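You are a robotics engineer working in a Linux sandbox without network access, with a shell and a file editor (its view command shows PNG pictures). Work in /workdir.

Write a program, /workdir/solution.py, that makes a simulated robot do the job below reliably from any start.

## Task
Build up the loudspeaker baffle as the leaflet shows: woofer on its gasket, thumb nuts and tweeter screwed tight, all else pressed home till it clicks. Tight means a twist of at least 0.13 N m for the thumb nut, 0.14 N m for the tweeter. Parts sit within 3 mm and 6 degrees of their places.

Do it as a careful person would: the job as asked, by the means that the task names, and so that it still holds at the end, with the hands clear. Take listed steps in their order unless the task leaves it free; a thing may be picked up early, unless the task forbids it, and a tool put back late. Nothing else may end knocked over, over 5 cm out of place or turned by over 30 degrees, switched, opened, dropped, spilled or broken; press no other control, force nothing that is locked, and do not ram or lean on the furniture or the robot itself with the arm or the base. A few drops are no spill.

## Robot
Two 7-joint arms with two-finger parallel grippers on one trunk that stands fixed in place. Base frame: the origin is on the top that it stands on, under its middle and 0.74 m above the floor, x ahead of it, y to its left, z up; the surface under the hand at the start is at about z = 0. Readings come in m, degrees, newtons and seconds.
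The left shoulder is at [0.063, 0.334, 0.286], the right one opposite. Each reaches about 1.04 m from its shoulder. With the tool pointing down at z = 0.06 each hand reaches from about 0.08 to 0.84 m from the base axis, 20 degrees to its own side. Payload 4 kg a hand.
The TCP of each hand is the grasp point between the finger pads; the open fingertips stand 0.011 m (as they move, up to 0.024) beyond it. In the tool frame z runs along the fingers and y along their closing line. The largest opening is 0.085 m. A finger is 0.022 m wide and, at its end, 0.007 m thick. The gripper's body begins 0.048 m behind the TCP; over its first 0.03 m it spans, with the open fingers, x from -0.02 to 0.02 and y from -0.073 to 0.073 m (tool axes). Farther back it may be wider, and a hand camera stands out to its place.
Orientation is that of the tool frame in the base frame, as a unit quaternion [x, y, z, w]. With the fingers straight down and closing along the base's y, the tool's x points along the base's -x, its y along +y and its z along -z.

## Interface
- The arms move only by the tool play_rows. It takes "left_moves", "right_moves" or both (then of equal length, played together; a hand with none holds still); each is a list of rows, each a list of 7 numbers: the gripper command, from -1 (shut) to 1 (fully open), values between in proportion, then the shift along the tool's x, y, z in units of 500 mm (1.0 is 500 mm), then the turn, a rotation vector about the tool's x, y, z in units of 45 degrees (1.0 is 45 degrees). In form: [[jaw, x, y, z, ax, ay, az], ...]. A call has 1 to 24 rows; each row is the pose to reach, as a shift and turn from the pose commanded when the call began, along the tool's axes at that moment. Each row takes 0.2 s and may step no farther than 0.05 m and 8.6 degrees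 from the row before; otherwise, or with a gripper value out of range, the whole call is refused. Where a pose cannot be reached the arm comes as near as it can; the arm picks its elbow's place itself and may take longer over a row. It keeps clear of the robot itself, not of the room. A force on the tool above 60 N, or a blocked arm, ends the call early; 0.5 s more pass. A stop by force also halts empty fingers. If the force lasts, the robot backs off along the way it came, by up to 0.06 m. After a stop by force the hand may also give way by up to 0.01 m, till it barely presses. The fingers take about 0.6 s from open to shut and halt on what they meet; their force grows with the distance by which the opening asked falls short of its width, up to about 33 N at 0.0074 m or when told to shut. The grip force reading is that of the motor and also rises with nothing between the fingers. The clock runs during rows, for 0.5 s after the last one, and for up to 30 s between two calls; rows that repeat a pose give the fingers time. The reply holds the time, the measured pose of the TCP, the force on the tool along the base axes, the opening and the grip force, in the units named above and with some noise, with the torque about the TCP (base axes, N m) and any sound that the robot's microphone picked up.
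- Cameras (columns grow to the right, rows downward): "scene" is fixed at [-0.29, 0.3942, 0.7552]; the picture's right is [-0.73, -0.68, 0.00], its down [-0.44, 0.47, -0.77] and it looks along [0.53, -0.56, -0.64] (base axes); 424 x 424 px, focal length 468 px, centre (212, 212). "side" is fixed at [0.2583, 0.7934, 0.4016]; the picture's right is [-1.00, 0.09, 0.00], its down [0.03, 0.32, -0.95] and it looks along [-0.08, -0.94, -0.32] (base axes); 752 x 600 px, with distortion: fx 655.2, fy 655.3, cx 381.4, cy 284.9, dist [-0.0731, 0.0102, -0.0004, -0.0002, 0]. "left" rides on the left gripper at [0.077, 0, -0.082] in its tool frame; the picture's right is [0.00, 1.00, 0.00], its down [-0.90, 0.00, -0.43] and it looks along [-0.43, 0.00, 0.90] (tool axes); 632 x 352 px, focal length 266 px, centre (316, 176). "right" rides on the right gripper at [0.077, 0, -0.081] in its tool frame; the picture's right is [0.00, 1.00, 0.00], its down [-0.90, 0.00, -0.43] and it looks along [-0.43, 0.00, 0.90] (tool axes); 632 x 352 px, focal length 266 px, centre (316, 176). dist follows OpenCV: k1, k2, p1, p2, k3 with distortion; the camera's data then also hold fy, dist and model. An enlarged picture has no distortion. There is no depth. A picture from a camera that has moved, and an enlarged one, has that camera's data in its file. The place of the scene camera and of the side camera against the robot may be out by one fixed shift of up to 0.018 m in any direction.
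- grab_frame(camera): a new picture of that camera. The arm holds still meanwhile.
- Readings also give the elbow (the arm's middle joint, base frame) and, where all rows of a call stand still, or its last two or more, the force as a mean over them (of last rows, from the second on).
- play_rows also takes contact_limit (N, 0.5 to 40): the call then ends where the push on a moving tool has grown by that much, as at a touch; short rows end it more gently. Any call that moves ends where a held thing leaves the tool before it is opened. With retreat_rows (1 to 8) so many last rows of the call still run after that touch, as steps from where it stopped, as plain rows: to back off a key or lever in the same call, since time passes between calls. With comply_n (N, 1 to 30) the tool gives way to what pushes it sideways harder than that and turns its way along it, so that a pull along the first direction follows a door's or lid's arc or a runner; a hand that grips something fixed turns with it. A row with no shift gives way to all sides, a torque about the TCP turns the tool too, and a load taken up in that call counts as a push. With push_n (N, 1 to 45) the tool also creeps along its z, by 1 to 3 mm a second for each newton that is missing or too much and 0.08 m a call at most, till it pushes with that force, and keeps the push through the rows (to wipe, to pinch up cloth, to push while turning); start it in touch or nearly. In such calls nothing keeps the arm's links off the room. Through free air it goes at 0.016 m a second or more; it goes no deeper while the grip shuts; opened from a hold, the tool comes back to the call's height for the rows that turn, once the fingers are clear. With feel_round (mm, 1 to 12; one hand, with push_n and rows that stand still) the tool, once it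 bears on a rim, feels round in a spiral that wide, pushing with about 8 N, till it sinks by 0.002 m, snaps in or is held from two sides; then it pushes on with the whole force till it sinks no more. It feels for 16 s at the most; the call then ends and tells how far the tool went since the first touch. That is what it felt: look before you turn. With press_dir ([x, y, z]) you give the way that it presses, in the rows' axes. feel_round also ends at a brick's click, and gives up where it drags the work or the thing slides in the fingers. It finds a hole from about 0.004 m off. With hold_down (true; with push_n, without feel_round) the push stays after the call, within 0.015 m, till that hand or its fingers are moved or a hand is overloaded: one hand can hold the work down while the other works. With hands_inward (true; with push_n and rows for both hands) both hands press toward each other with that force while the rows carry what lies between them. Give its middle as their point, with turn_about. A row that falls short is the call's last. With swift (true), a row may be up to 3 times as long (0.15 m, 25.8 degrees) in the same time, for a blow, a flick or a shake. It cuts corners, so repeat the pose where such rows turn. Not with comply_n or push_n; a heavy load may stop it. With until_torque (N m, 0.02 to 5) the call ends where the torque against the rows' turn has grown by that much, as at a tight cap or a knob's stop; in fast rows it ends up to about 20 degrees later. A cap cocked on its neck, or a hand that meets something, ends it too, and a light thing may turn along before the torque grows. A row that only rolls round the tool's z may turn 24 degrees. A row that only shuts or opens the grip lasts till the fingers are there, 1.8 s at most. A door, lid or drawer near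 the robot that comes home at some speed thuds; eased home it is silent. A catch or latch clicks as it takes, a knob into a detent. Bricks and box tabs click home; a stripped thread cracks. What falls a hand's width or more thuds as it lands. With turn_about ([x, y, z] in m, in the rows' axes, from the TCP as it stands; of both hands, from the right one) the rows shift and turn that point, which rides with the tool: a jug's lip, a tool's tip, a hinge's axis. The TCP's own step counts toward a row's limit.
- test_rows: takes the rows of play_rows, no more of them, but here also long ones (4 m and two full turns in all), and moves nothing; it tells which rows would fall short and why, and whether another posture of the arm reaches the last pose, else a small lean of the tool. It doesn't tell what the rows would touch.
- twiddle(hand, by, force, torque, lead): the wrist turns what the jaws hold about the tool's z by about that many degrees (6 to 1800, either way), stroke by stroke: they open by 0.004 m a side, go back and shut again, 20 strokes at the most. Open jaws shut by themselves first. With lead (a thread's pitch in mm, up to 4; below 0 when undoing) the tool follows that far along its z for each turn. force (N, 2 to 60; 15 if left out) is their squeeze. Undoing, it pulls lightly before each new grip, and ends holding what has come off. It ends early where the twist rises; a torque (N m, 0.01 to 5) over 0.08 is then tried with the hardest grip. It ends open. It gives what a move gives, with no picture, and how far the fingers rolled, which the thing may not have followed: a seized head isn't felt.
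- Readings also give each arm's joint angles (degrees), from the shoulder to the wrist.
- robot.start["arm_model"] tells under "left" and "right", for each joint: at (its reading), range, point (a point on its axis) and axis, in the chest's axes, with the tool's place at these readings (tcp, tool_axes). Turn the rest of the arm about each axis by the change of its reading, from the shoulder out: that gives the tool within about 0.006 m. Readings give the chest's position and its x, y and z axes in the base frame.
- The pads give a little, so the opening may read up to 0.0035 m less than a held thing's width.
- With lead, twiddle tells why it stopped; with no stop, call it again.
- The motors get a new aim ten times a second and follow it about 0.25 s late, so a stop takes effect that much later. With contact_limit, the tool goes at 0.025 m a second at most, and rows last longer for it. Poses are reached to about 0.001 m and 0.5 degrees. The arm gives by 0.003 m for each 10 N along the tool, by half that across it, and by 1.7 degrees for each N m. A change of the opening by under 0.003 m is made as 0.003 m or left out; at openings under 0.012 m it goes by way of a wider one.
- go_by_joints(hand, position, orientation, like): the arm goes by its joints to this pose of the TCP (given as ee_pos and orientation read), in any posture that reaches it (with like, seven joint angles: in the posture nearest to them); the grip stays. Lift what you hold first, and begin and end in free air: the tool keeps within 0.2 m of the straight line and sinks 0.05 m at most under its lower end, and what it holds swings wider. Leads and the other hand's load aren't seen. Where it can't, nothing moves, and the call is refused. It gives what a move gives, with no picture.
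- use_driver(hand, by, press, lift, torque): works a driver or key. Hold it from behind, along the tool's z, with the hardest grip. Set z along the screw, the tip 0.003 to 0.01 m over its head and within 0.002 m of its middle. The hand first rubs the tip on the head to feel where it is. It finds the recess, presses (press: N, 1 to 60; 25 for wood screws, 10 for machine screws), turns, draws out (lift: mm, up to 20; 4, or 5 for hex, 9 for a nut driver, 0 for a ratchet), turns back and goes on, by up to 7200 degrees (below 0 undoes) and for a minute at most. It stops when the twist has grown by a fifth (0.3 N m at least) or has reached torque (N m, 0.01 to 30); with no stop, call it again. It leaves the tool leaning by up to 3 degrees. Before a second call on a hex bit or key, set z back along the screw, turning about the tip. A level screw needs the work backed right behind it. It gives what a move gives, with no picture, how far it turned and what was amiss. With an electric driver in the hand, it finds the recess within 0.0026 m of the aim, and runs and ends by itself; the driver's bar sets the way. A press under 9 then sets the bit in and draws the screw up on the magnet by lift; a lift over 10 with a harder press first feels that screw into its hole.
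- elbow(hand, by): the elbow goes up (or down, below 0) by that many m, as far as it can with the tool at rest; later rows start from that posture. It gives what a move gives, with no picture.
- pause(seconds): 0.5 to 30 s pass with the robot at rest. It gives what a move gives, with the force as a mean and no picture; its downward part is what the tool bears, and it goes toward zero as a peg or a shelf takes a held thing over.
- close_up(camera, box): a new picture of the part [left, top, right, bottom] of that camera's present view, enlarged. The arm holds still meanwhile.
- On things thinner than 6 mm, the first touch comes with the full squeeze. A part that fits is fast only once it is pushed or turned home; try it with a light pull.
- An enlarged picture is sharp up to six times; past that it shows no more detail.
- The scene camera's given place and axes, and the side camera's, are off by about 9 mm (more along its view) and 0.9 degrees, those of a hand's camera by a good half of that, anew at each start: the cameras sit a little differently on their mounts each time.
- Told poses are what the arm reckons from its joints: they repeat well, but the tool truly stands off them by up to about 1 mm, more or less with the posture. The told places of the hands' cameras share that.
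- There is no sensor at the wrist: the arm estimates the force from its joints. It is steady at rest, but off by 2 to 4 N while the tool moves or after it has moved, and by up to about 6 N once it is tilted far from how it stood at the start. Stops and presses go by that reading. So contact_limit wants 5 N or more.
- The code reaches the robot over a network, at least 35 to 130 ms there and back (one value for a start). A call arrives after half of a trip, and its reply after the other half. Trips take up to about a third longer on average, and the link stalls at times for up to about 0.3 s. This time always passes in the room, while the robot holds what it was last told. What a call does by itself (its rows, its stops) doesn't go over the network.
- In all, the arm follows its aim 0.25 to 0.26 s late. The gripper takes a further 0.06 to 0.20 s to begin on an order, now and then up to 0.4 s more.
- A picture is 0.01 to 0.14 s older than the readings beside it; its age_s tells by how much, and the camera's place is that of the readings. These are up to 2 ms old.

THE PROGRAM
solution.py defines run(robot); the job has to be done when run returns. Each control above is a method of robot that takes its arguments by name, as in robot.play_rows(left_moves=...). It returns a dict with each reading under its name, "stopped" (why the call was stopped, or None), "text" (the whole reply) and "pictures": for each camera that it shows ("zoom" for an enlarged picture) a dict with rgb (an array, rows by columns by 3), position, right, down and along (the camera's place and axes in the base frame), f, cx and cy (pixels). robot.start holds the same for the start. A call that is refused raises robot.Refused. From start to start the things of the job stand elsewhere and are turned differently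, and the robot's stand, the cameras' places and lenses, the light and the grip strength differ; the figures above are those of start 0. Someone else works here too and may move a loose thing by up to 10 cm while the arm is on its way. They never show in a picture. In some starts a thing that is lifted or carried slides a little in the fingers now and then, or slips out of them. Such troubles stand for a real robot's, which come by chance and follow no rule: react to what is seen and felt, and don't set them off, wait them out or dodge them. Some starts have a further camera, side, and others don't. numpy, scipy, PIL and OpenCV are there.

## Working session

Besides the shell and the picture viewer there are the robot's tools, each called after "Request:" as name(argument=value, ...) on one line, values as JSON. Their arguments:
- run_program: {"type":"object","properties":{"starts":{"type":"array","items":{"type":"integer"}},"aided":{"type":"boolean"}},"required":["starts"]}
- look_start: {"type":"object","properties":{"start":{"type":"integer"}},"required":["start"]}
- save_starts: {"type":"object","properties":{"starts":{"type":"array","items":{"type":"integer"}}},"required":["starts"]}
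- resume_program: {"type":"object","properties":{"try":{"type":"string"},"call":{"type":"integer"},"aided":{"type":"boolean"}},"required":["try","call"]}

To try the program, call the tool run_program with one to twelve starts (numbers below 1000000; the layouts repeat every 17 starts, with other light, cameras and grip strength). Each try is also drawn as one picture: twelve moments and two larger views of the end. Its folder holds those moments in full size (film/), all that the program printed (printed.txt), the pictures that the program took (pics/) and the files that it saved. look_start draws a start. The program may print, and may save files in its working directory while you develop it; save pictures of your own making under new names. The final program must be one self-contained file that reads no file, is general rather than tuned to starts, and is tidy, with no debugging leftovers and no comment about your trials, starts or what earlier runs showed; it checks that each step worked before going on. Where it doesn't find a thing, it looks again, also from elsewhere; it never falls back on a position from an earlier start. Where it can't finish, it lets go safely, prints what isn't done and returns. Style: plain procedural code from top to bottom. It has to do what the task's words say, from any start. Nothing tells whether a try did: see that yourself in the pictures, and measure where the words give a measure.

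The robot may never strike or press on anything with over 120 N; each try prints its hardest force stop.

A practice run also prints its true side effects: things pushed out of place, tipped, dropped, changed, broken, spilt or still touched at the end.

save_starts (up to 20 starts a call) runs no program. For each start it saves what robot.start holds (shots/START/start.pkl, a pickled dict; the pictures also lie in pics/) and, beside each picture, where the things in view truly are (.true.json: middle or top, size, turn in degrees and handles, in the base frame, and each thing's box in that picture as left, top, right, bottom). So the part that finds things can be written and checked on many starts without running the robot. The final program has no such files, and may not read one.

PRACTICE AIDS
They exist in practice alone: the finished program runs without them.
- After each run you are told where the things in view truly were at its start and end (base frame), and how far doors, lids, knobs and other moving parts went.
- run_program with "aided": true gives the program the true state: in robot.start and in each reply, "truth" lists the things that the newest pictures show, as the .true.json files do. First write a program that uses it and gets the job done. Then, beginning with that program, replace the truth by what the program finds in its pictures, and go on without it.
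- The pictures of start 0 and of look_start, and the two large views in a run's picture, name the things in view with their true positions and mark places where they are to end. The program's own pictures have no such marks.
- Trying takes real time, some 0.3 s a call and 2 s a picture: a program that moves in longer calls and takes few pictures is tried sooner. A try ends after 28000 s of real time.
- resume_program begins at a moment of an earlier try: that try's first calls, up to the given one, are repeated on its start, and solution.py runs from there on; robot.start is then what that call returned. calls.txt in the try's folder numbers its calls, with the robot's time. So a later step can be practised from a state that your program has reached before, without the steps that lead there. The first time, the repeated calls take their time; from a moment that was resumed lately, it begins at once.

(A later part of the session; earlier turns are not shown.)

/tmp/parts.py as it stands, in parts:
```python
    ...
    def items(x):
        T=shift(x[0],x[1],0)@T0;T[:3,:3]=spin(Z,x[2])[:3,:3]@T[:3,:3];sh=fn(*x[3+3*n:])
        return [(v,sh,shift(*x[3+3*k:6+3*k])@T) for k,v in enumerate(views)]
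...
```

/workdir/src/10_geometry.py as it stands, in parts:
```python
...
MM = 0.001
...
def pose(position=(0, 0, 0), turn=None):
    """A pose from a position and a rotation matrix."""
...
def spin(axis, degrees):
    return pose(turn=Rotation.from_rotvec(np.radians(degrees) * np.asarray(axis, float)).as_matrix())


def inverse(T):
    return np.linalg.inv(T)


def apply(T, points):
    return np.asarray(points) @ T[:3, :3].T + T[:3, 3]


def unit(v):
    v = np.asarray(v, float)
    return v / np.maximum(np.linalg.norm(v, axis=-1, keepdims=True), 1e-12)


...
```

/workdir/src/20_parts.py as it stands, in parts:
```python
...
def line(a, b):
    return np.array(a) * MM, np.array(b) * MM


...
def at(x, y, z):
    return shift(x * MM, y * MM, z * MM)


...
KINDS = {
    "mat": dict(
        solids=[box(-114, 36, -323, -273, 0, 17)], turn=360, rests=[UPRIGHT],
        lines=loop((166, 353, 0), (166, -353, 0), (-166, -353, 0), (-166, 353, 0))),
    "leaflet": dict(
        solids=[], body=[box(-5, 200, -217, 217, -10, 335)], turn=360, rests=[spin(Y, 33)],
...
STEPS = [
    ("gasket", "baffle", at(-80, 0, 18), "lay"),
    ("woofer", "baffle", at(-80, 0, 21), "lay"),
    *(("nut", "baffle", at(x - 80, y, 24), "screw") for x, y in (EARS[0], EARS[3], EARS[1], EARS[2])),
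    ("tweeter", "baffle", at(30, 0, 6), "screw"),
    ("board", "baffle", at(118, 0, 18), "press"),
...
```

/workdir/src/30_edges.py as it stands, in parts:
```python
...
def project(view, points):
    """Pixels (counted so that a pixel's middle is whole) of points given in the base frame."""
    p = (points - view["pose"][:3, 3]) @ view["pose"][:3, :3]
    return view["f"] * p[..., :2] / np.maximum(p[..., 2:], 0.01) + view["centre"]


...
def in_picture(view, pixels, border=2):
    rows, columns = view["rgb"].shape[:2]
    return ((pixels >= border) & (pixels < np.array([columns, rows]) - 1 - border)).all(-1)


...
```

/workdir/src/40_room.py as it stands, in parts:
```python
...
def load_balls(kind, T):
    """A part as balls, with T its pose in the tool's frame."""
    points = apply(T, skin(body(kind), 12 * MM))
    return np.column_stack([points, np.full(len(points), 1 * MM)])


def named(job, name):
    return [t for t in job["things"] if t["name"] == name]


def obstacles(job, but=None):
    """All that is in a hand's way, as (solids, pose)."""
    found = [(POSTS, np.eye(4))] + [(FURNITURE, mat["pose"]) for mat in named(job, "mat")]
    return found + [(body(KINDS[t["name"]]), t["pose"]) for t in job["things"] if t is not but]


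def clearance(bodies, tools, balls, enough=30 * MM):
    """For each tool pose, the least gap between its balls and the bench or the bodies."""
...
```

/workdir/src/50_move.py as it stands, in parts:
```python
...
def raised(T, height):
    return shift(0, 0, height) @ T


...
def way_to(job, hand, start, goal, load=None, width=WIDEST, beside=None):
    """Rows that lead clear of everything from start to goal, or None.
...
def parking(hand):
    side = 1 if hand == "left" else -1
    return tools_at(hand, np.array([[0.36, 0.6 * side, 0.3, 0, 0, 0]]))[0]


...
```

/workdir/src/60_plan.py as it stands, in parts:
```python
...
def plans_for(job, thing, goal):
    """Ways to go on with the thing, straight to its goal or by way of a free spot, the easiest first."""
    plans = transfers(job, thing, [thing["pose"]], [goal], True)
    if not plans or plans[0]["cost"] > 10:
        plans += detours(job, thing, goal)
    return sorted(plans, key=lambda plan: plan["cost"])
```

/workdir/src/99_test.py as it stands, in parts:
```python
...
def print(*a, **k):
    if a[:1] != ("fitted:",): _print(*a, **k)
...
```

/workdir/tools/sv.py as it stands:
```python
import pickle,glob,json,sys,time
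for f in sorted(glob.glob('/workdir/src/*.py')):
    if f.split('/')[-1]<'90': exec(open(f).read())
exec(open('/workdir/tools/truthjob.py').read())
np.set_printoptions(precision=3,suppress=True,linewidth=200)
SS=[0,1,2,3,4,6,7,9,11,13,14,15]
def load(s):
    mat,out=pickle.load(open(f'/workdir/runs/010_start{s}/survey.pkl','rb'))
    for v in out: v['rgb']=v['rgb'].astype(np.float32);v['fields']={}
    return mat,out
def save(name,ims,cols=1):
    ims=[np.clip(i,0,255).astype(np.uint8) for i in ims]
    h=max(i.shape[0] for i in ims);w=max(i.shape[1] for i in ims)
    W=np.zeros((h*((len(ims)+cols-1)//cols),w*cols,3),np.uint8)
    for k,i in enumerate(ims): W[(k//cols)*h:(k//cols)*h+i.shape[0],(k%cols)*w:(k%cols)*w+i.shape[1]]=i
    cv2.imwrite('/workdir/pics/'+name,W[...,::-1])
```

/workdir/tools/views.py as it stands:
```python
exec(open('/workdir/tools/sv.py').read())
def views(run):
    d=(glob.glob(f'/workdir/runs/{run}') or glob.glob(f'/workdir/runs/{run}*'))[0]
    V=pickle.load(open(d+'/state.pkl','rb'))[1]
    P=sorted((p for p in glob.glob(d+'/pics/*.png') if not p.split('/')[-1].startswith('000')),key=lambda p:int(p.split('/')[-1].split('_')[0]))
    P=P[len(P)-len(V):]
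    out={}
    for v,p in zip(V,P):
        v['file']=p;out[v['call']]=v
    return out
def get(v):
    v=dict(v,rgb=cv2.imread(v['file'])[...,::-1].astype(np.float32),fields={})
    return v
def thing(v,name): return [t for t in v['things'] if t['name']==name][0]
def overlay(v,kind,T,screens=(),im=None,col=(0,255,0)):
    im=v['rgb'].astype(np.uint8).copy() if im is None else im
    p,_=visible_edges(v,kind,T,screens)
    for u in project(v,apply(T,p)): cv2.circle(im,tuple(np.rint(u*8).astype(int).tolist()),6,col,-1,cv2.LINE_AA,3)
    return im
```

View /workdir/pics/leaf025.png

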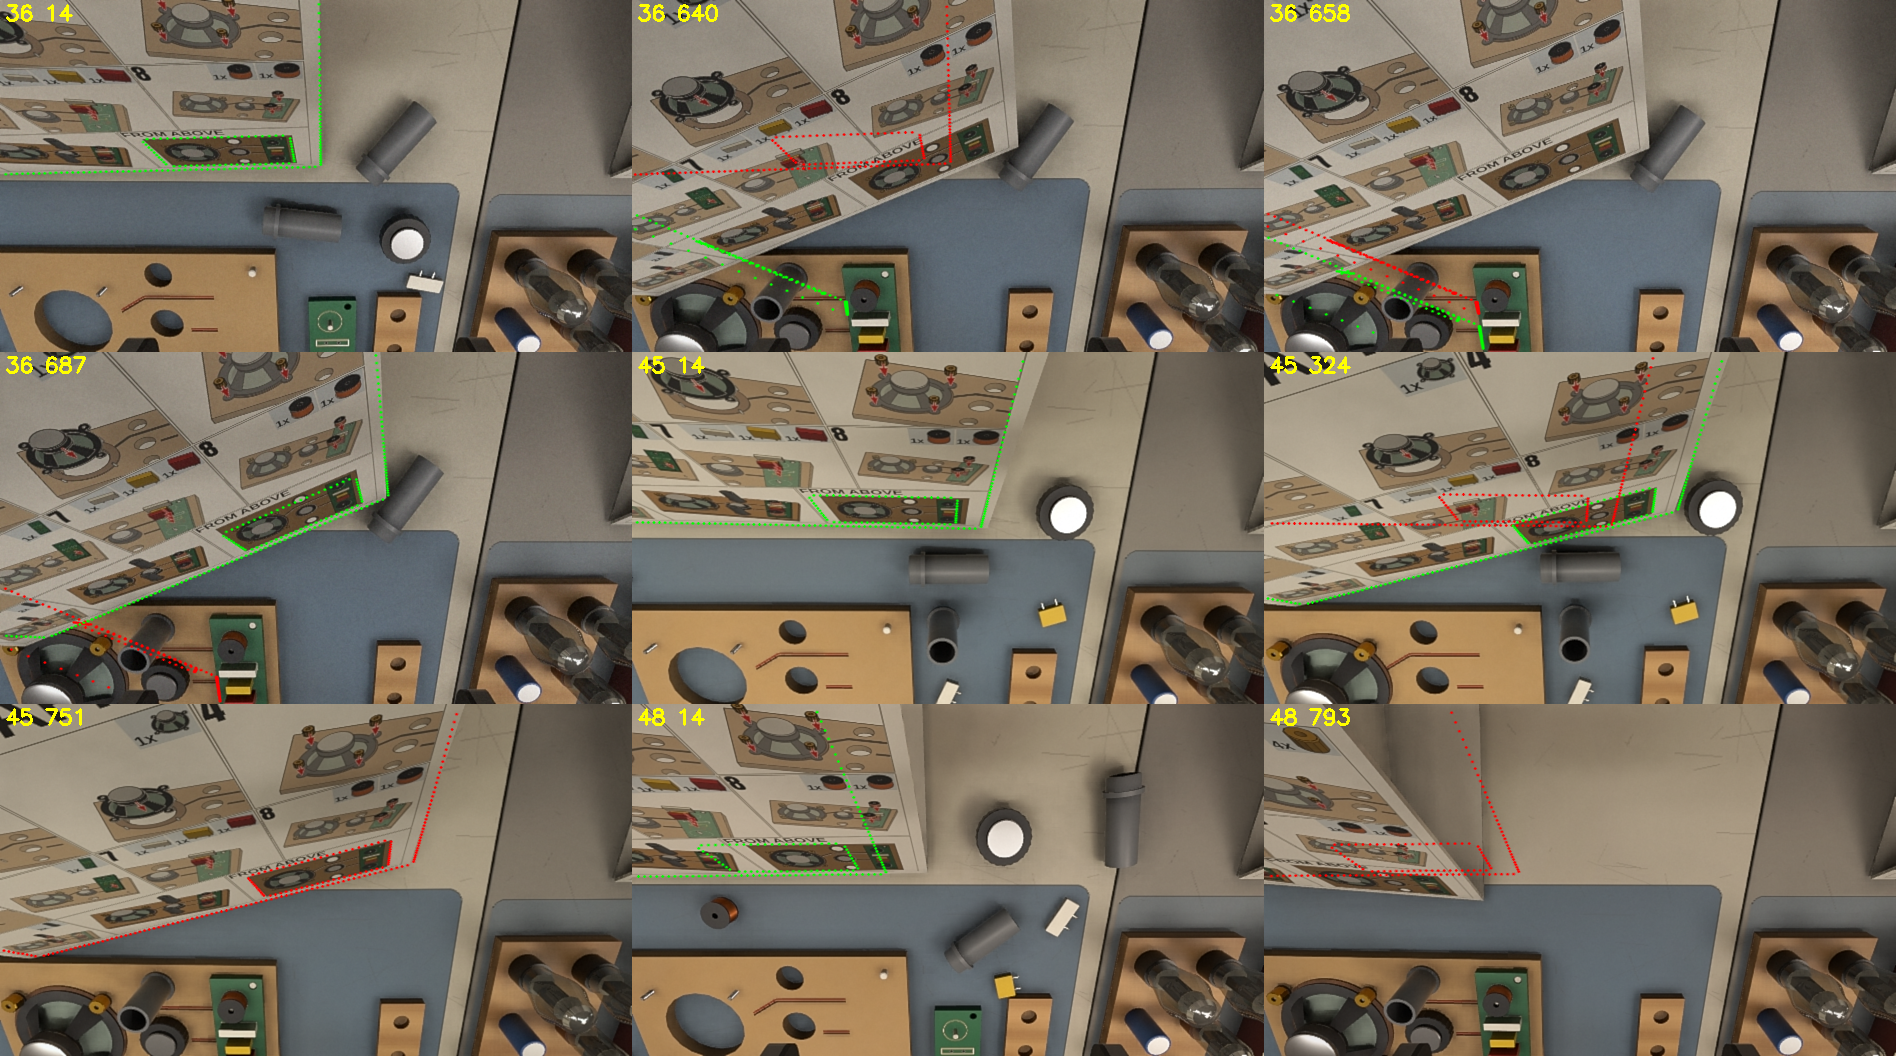

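```bash
cd /workdir && awk '/^=== STEP 6/,/REFOUND leaflet/' runs/025_start45/log.txt | grep -v "   fit" | cut -c1-260; echo; echo ---- 36; awk '/^=== STEP 14/,/REFOUND leaflet/' runs/025_start36/log.txt | grep -v "   fit" | cut -c1-260
```

```text
=== STEP 6 tweeter real 2062
290 test_rows r 24   every row is in reach
PLAN tweeter r final 0.4 0 0 [568.0, -403.0, 0.0]
291 test_rows r 21   every row is in reach
292 rows r 20  t=1125.9 p=[568.4, -403.7, 80.0] F=[-0.2, -0.5, -0.5] w=84.9 j=[10, 44, 31, 91, -27, 52, -74] 
293 rows r 1  t=1126.7 p=[568.3, -403.2, 80.7] F=[-0.2, -0.6, -0.5] w=84.9 
294 close_up r  {'box': [193, 126, 439, 263]}  
TROUBLE the part is not where it was
295 test_rows r 15   every row is in reach
296 rows r 15  t=1130.6 p=[357.8, -533.1, 299.8] F=[-0.2, -0.4, -0.2] w=84.9 j=[-11, 8, 27, 100, -4, 73, 5] 
297 go_by_joints r   t=1132.5 p=[356.7, -533.7, 299.4] F=[0.1, -0.7, 0.6] w=84.9 j=[-31, 8, 4, 99, -1, 73, 1] 
298 test_rows r 9   every row is in reach
299 test_rows r 9   every row is in reach
300 rows r 9  t=1135.2 p=[589.5, -403.1, 330.6] F=[0.0, -0.1, -0.6] w=84.9 j=[-12, 32, -9, 59, 5, 90, 4] 
301 close_up r  {'box': [105, 0, 527, 235]}  
302 test_rows r 15   every row is in reach
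303 test_rows r 15   every row is in reach
304 rows r 15  t=1153.3 p=[590.7, -418.7, 138.8] F=[0.1, -0.5, -0.9] w=84.9 j=[-14, 40, -8, 81, 6, 59, 5] 
305 close_up r  {'box': [217, 127, 413, 236]}  
EXAMINE 305 tweeter 0.72 [570, -419, 18] t0 s0 None 47s
306 test_rows r 18   every row is in reach
PLAN tweeter r final 0.4 0 0 [570.0, -419.0, 0.0]
307 test_rows r 4   every row is in reach
308 rows r 4  t=1182.7 p=[570.5, -419.1, 81.3] F=[-0.4, -0.9, -0.7] w=84.9 
309 close_up r  {'box': [194, 127, 438, 263]}  
310 rows r 1  t=1183.9 p=[570.5, -419.1, 81.2] F=[-0.4, -1.1, -0.7] w=66.7 
311 rows r 3 {'contact_limit': 12} t=1185.1 p=[570.2, -418.4, 71.7] F=[-0.2, -0.1, -0.6] w=66.7 
312 rows r 3 {'contact_limit': 7} t=1186.8 p=[569.6, -418.6, 53.8] F=[-0.3, -1.3, 0.2] w=66.7 stopped in row 2 (right hand): the force on the tool changed by as much as was asked; the commanded pose now lies on the row's line, as far along as the tool got
TROUBLE the fingers met something
313 rows r 1  t=1187.6 p=[569.5, -418.6, 53.9] F=[-0.3, -1.3, -0.1] w=66.7 
314 rows r 3  t=1188.8 p=[569.9, -418.3, 81.3] F=[-0.4, -0.1, -0.7] w=67.2 
315 test_rows r 11   every row is in reach
316 rows r 11  t=1191.6 p=[355.8, -533.3, 299.3] F=[-0.2, 0.0, 0.4] w=66.7 j=[-33, 8, 2, 99, 0, 73, 0] 
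317 test_rows r 12   every row is in reach
318 test_rows r 12   every row is in reach
319 rows r 12  t=1194.7 p=[460.4, -159.5, 329.6] F=[0.1, -0.3, 0.6] w=84.9 j=[10, 19, -18, 81, 6, 82, -29] 
320 grab_frame r    
REFOUND baffle [0.7, -1.1, -0.3, 0.0, 0.0, 0.1]
321 test_rows r 6   every row is in reach
322 test_rows r 6   every row is in reach
323 rows r 6  t=1197.3 p=[562.2, -292.3, 329.9] F=[-1.2, 0.5, -0.3] w=84.9 
324 close_up r  {'box': [105, 0, 527, 235]}  
REFOUND leaflet [-31.3, -72.7, -20.4, -8.0, -0.0, 12.4]

---- 36
=== STEP 14 tube real 2976
627 test_rows r 24   every row is in reach
PLAN tube r detour 5.9 -3 -3 [546.0, -542.0, 19.0]
628 test_rows r 12   every row is in reach
629 rows r 12  t=1659.1 p=[589.8, -597.4, 92.0] F=[-13.1, -9.8, 21.4] w=86.0 j=[-30, 50, -4, 69, 0, 62, -13] 
630 rows r 3 {'contact_limit': 12} t=1660.4 p=[588.9, -599.0, 90.5] F=[-0.3, -1.1, -0.3] w=85.1 stopped in row 2 (right hand): the force on the tool changed by as much as was asked; the commanded pose now lies on the row's line, as far along as the tool got
TROUBLE the hand met something
631 test_rows r 10   every row is in reach
632 rows r 10  t=1663.1 p=[358.2, -531.5, 300.8] F=[0.5, 0.6, -0.7] w=85.1 j=[-38, 8, -4, 99, 1, 73, -1] 
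633 test_rows r 11   every row is in reach
634 test_rows r 11   every row is in reach
635 rows r 11  t=1666.0 p=[458.7, -159.8, 330.1] F=[-0.4, 0.9, -0.7] w=85.1 j=[5, 19, -26, 81, 8, 81, -31] 
636 grab_frame r    
REFOUND baffle [-0.1, -0.7, 0.2, 0.0, 0.0, 0.7]
637 test_rows r 10   every row is in reach
638 test_rows r 10   every row is in reach
639 rows r 10  t=1669.7 p=[560.1, -491.3, 330.1] F=[-0.5, 1.3, -1.3] w=85.1 j=[-27, 32, -18, 61, 10, 89, 11] 
640 close_up r  {'box': [105, 0, 527, 235]}  
REFOUND leaflet [-49.0, 104.9, -31.9, 15.8, -0.0, -24.3]
```

```bash
cd /workdir && cat > /tmp/t3.py <<'E'
exec(open('/workdir/tools/views.py').read())
V=views('025_start48/'); ks=sorted(V)
ims=[]
for c in ks:
    v=V[c]
    if not [t for t in v['things'] if t['name']=='leaflet'] or v['f']>450: continue
    v=get(v); T=thing(v,'leaflet')['pose']
    p=project(v,apply(T,np.array([[0,-0.21,0.],[0,-0.1,0.04]])))
    if not in_picture(v,p).any(): continue
    im=overlay(v,KINDS['leaflet'],T,col=(255,0,0)); cv2.putText(im,f'{c}',(5,30),0,1,(255,255,0),2)
    ims.append(cv2.resize(im,None,fx=.5,fy=.5,interpolation=cv2.INTER_AREA))
print(len(ims)); save('leaf48.png',ims[:36],6)
E
python /tmp/t3.py; grep -nE "^(=== STEP|PLAN)" runs/025_start48/log.txt | cut -c1-120
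```

```text
7
312:=== STEP 0 gasket real 239
314:PLAN gasket l final 1.7 0 0 [299.0, 165.0, 8.0]
353:=== STEP 1 woofer real 288
358:PLAN woofer r final -0.2 0 0 [458.0, 165.0, 0.0]
392:=== STEP 2 nut real 336
396:PLAN nut l final 0.8 0 0 [208.0, -200.0, 0.0]
457:=== STEP 3 nut real 738
461:PLAN nut r final 0.8 0 0 [194.0, -39.0, 0.0]
512:=== STEP 4 nut real 1127
517:PLAN nut l final 0.8 0 0 [124.0, -138.0, 0.0]
582:=== STEP 5 nut real 1560
584:PLAN nut l final 0.8 0 0 [194.0, -117.0, 0.0]
658:PLAN nut l final 1.1 15 15 [114.0, -65.0, 0.0]
718:=== STEP 6 tweeter real 2127
724:PLAN tweeter r final 0.4 0 0 [588.0, -347.0, 0.0]
778:=== STEP 7 board real 2352
783:PLAN board l final 1.0 0 0 [312.0, -307.0, 0.0]
829:=== STEP 8 treble capacitor real 2443
834:PLAN treble capacitor r detour 11.5 0 0 [423.0, -370.0, 5.0]
857:PLAN treble capacitor l final 4.8 -30 60 [379.0, -306.0, 5.0]
919:=== STEP 9 resistor real 2646
924:PLAN resistor r detour 7.7 0 0 [500.0, -423.0, 4.0]
947:PLAN resistor l final 4.8 -30 60 [380.0, -304.0, 5.0]
1013:=== STEP 10 bass capacitor real 2851
1015:PLAN bass capacitor l final 4.3 -45 45 [96.0, -255.0, 7.0]
1079:=== STEP 11 large coil real 2940
1081:PLAN large coil l final 7.2 45 45 [145.0, -368.0, 0.0]
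1139:=== STEP 12 small coil real 3010
1141:PLAN small coil l final 0.5 0 0 [511.0, -54.0, 0.0]
1189:=== STEP 13 tube real 3098
1194:PLAN tube r final 3.5 -33 60 [457.0, -298.0, 19.0]
1263:=== STEP 14 tube real 3217
1265:PLAN tube r detour 6.8 3 3 [641.0, -451.0, 19.0]
1291:PLAN tube l final 3.5 -33 60 [148.0, -40.0, 19.0]
1349:PLAN tube r detour 9.7 8 3 [153.0, -34.0, 15.0]
1392:PLAN tube l final 3.5 -33 60 [149.0, 60.0, 19.0]
1450:=== STEP extra
```

View /workdir/pics/leaf48.png

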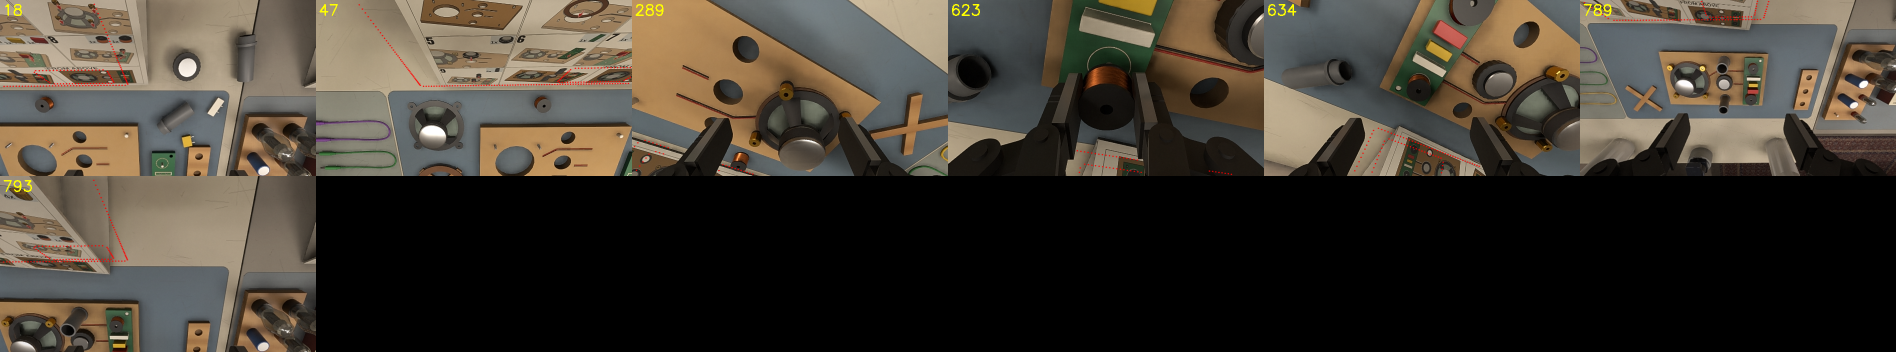

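```bash
cd /workdir && cat > /tmp/t4.py <<'E'
exec(open('/workdir/tools/views.py').read())
S,_=pickle.load(open('/workdir/runs/025_start36/state.pkl','rb'))
print({k:v[0] for k,v in S.items()})
job=pickle.loads(S[99][1])
V=views('025_start36/')
v=V[728]; print(v['exam'][3:])
T=v['exam'][4]
tube=dict(name='tube',pose=T,ground=v['exam'][5],host=None,fallen=True); job['things'].append(tube)
print([(t['name'],(t['pose'][:3,3]*1000).round()) for t in job['things']])
goal=named(job,'baffle')[0]['pose']@STEPS[14][2]
t0=time.time();P=plans_for(job,tube,goal);print(len(P),time.time()-t0)
for p in P[:12]: print(p['cost'],p['hand'],p['final'],p['taking'],(p['start']@p['grip'])[:3,2:].T)
L=named(job,'leaflet')[0]['pose']
print('tube in leaflet ground frame',apply(inverse(L@inverse(KINDS['leaflet']['rests'][0])),apply(T,np.array([[0,0,0],[0,0,.08]])))*1000)
for p in P[:6]:
    hand,grip,kind=p['hand'],p['grip'],KINDS['tube']
    grasp,end=p['start']@grip,p['end']@grip
    above,over=pose(p['taking'][1])@grasp,raised(end,kind['entry']+10*MM)
    print(bool(way_to(job,hand,parking(hand),above)),bool(way_to(job,hand,above,over,dict(thing=tube,held=inverse(grip)),p['width'])),clearance(obstacles(job,tube),np.array([grasp,above]),load_balls(kind,inverse(grip)))*1000)
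ims=[]
for c in (669,672,687,728):
    c=min(V,key=lambda k:abs(k-c)); w=get(V[c]); im=overlay(w,KINDS['tube'],T); overlay(w,KINDS['leaflet'],L,im=im,col=(255,0,0)); ims.append(im)
save('t36.png',ims,2)
E
python /tmp/t4.py
```

```text
{0: 47, 1: 73, 2: 97, 3: 141, 4: 186, 5: 227, 6: 276, 7: 324, 8: 357, 9: 401, 10: 463, 11: 507, 12: 539, 13: 584, 14: 626, 99: 730}
(np.float64(0.7936462093862816), array([[-0.04 ,  0.56 ,  0.827,  0.536],
       [ 0.02 ,  0.828, -0.56 , -0.557],
       [-0.999, -0.006, -0.044,  0.016],
       [ 0.   ,  0.   ,  0.   ,  1.   ]]), array([[ 1.   ,  0.024,  0.001,  0.012],
       [-0.024,  1.   ,  0.006,  0.014],
       [-0.001, -0.006,  1.   , -0.006],
       [ 0.   ,  0.   ,  0.   ,  1.   ]]))
[('mat', array([ 370., -291.,    0.])), ('baffle', array([ 368., -291.,    0.])), ('leaflet', array([ 490., -372.,    0.])), ('tweeter', array([ 368., -321.,    6.])), ('tube', array([ 432., -321.,    6.])), ('resistor', array([ 389., -409.,   30.])), ('board', array([ 368., -409.,   18.])), ('large coil', array([ 317., -406.,   30.])), ('small coil', array([ 420., -406.,   30.])), ('bass capacitor', array([ 350., -409.,   30.])), ('treble capacitor', array([ 369., -409.,   30.])), ('nut', array([ 320., -259.,   24.])), ('nut', array([ 415., -164.,   24.])), ('nut', array([ 320., -164.,   24.])), ('gasket', array([ 368., -211.,   18.])), ('stand', array([296., -35.,  -0.])), ('nut', array([ 415., -259.,   24.])), ('woofer', array([ 368., -211.,   21.])), ('tube', array([ 536., -557.,   16.]))]
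0 5.3151280879974365
tube in leaflet ground frame [[ -28.392 -188.302   15.635]
 [  15.526 -255.075   12.088]]
```

View /workdir/pics/t36.png

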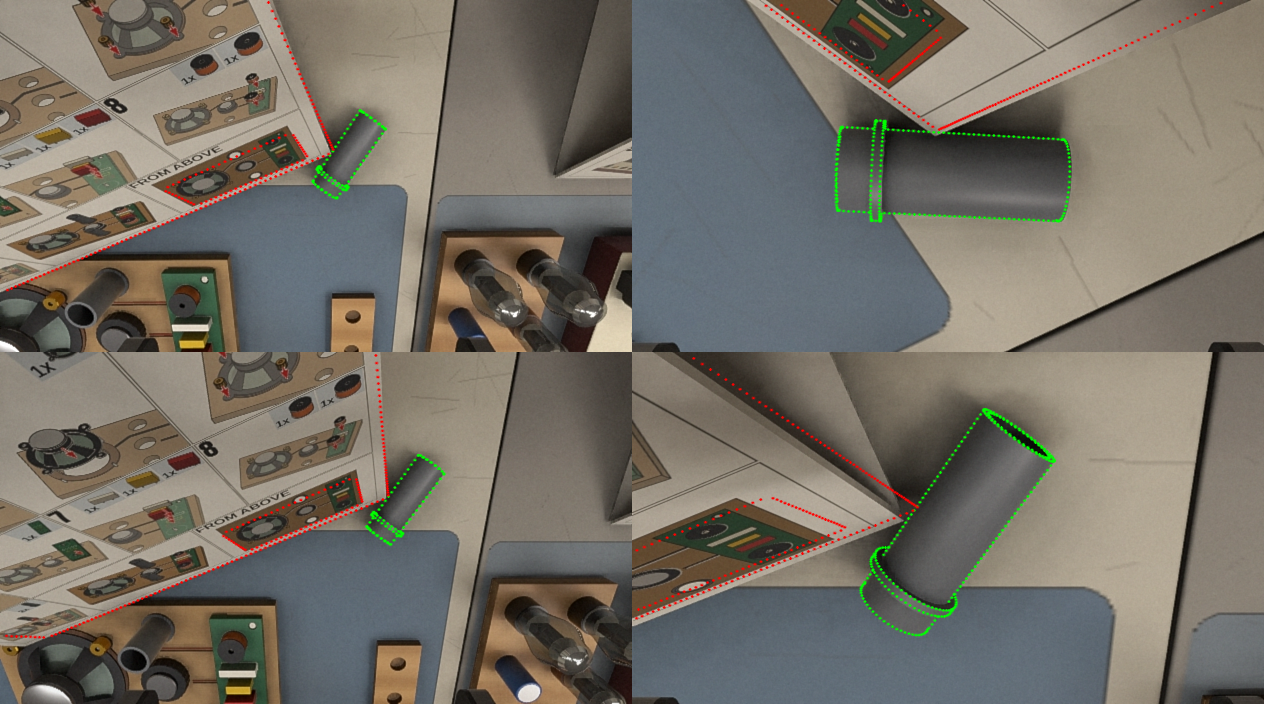

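```bash
cd /workdir && cat > /tmp/t5.py <<'E'
exec(open('/workdir/tools/views.py').read())
ims=[]
for run,calls in (('025_start36/',None),('025_start49/',None),('025_start50/',None)):
    V=views(run); ks=sorted(V); T=thing(V[ks[6]],'leaflet')['pose']
    y,z=np.meshgrid(np.arange(230,-230,-.5),np.arange(335,-15,-.5)); P=apply(T,np.dstack([0*y,y,z])*MM)
    out=np.zeros(y.shape+(3,),np.float32); best=np.zeros(y.shape)
    for k in ks[4:40]:
        v=get(V[k]); p=project(v,P).astype(np.float32); d=v['pose'][:3,3]-P
        q=in_picture(v,p)*v['f']*np.abs(unit(d)@T[:3,0])/np.linalg.norm(d,axis=2)*(((P-v['pose'][:3,3])@v['pose'][:3,2])>0.02)
        im=cv2.remap(v['rgb'],p,None,cv2.INTER_LINEAR); out[q>best]=im[q>best]; best=np.maximum(best,q)
    ims.append(out)
save('leaftex.png',ims[:2],2)
E
python /tmp/t5.py; ls start0/pics; cat start0/pics/000_scene.json
```

```text
000_left.json
000_left.png
000_right.json
000_right.png
000_scene.json
000_scene.png
000_side.json
000_side.png
{"position": [-0.29, 0.3942, 0.7552], "right": [-0.7293, -0.6842, 0.0], "down": [-0.4372, 0.4661, -0.7692], "along": [0.5263, -0.561, -0.639], "f": 468.4, "cx": 212.0, "cy": 212.0, "age_s": 0.076}
```

View /workdir/pics/leaftex.png

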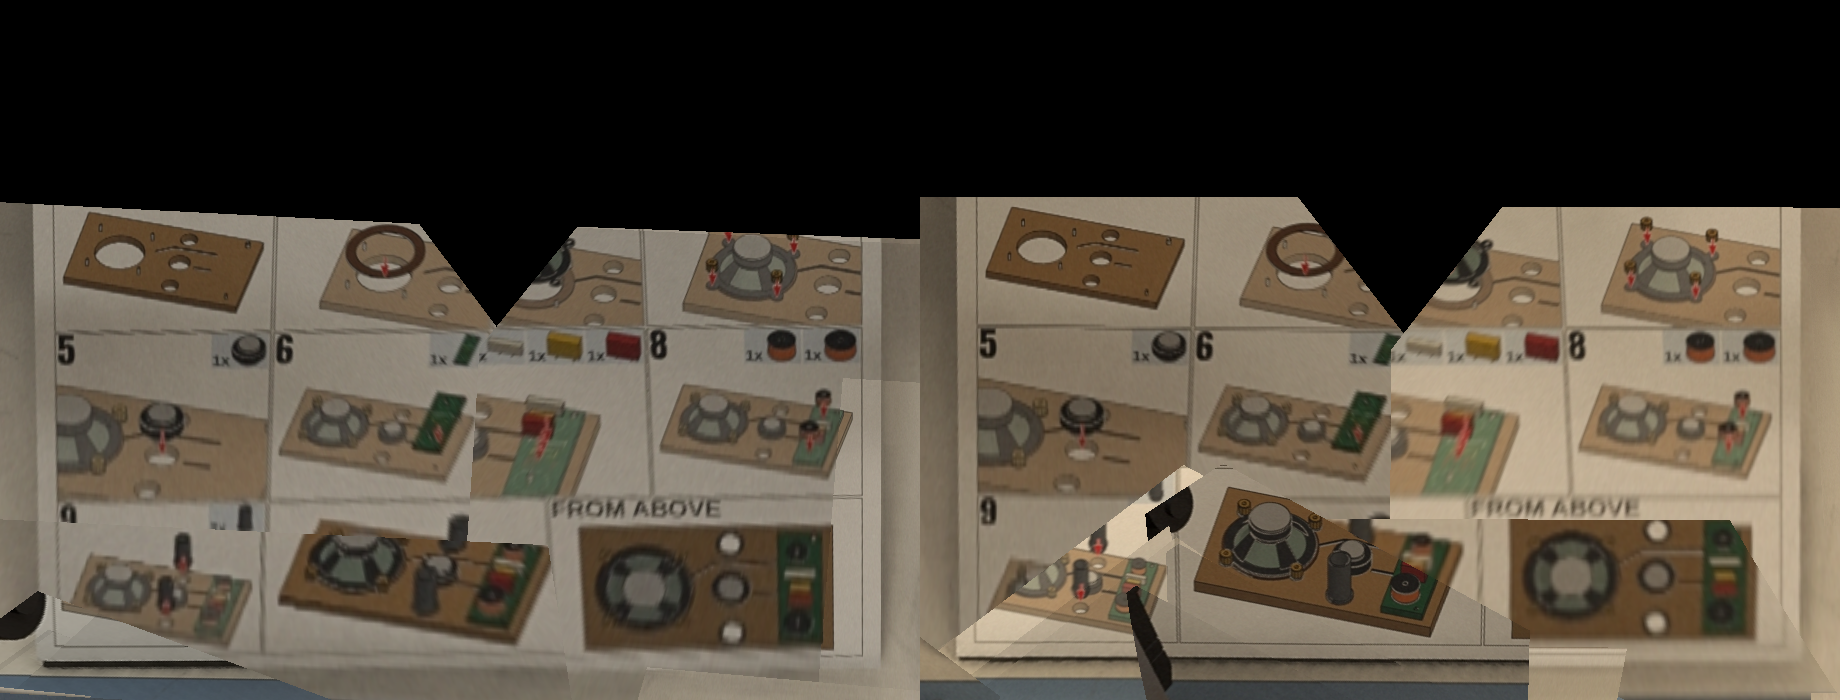

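```bash
cd /workdir && cat > /tmp/t6.py <<'E'
exec(open('/workdir/tools/views.py').read())
from scipy.optimize import least_squares
sift=cv2.SIFT_create(contrastThreshold=0.02)
for run in ('025_start49/','025_start50/','025_start47/','025_start46/'):
    V=views(run); ks=sorted(V); T=thing(V[ks[6]],'leaflet')['pose']; G=T@inverse(KINDS['leaflet']['rests'][0])
    y,z=np.meshgrid(np.arange(230,-230,-.7),np.arange(335,-15,-.7)); P=apply(T,np.dstack([0*y,y,z])*MM)
    F=[]
    for k in ks[4:]:
        v=V[k]; v['rgb']=np.zeros((352,632,3)); p=project(v,P[::10,::10]); 
        if (in_picture(v,p)&(((P[::10,::10]-v['pose'][:3,3])@v['pose'][:3,2])>0.02)).mean()<0.08: continue
        v=get(v); p=project(v,P).astype(np.float32); m=in_picture(v,p,4)&(((P-v['pose'][:3,3])@v['pose'][:3,2])>0.02)
        im=cv2.remap(v['rgb'],p,None,cv2.INTER_LINEAR).mean(2).astype(np.uint8)
        kp,de=sift.detectAndCompute(im,m.astype(np.uint8))
        if len(kp)>10:
            uv=np.array([q.pt for q in kp]); W=apply(T,np.column_stack([0*uv[:,0],230-.7*uv[:,0],335-.7*uv[:,1]])*MM)
            F.append((v['pose'][:3,3],W,de))
    pts=[]
    for i in range(len(F)):
        for j in range(i):
            if np.linalg.norm(F[i][0]-F[j][0])<0.08: continue
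            for a,b in cv2.BFMatcher().knnMatch(F[i][2],F[j][2],k=2):
                if a.distance>0.75*b.distance: continue
                A,B=F[i][1][a.queryIdx],F[j][1][a.trainIdx]
                if np.linalg.norm(A-B)>0.05: continue
                u,w=unit(A-F[i][0]),unit(B-F[j][0])
                if u@w>0.97: continue
                s=np.linalg.lstsq(np.column_stack([u,-w]),F[j][0]-F[i][0],rcond=None)[0]
                a_,b_=F[i][0]+s[0]*u,F[j][0]+s[1]*w
                if np.linalg.norm(a_-b_)<0.002: pts.append((a_+b_)/2)
    Q=apply(inverse(G),np.array(pts))*1000
    r=least_squares(lambda c:(Q[:,0]-c[0]-c[1]*Q[:,2]-c[2]*Q[:,1]),[0,.6,0],loss='cauchy',f_scale=1.5)
    print(run,len(F),len(Q),r.x,np.degrees(np.arctan(r.x[1])),np.percentile(Q[:,2],[5,50,95]),np.median(np.abs(r.fun)))
E
python /tmp/t6.py
```

```text
025_start49/ 13 506 [0.211 0.549 0.003] 28.75984031391578 [12.614 40.135 71.429] 1.1542810285865892
025_start50/ 13 637 [-1.754  0.574 -0.002] 29.8491354699646 [15.357 40.917 89.346] 0.43291571087839054
025_start47/ 13 665 [ 0.552  0.541 -0.003] 28.434343421560783 [16.219 44.517 76.808] 1.845786635475322
025_start46/ 10 213 [-1.628  0.562 -0.   ] 29.325853498136734 [13.958 34.296 49.146] 0.4214688318683786
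```

View /workdir/start0/pics/000_side.png

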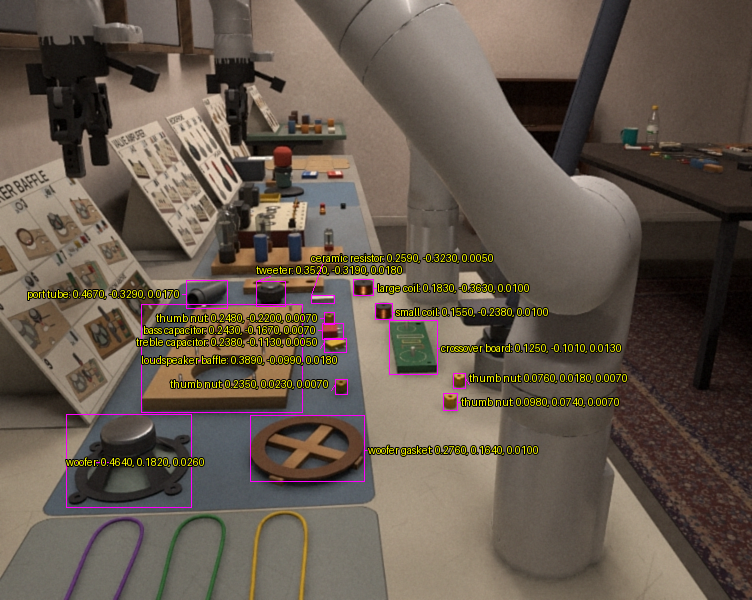

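```bash
cd /workdir && cat > /tmp/t7.py <<'E'
exec(open('/workdir/tools/views.py').read())
ims=[]
for run,c in (('025_start50/',(-1.75,-0.002)),('025_start46/',(-1.63,0))):
    V=views(run); ks=sorted(V); G=thing(V[ks[6]],'leaflet')['pose']@inverse(KINDS['leaflet']['rests'][0]); T=G@at(c[0],0,0)@spin(Z,-np.degrees(c[1]))@spin(Y,30)
    y,z=np.meshgrid(np.arange(230,-230,-.5),np.arange(255,-15,-.5)); P=apply(T,np.dstack([0*y,y,z])*MM)
    out=np.zeros(y.shape+(3,),np.float32); best=np.zeros(y.shape)
    for k in [k for k in ks[4:] if k<60]:
        v=get(V[k]); p=project(v,P).astype(np.float32); d=v['pose'][:3,3]-P
        q=in_picture(v,p)*v['f']*np.abs(unit(d)@T[:3,0])/np.linalg.norm(d,axis=2)*(((P-v['pose'][:3,3])@v['pose'][:3,2])>0.02)
        im=cv2.remap(v['rgb'],p,None,cv2.INTER_LINEAR); out[q>best]=im[q>best]; best=np.maximum(best,q)
    out=np.clip(out*1.4,0,255)
    for Y_ in range(-200,201,50): cv2.line(out,(int((230-Y_)*2),0),(int((230-Y_)*2),8),(255,0,0),1)
    for Z_ in range(0,251,50): cv2.line(out,(0,int((255-Z_)*2)),(8,int((255-Z_)*2)),(255,0,0),1)
    ims.append(cv2.resize(out,None,fx=1.6,fy=1.6))
save('leaftex.png',ims,1)
E
python /tmp/t7.py
```

```text
(no output)
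```

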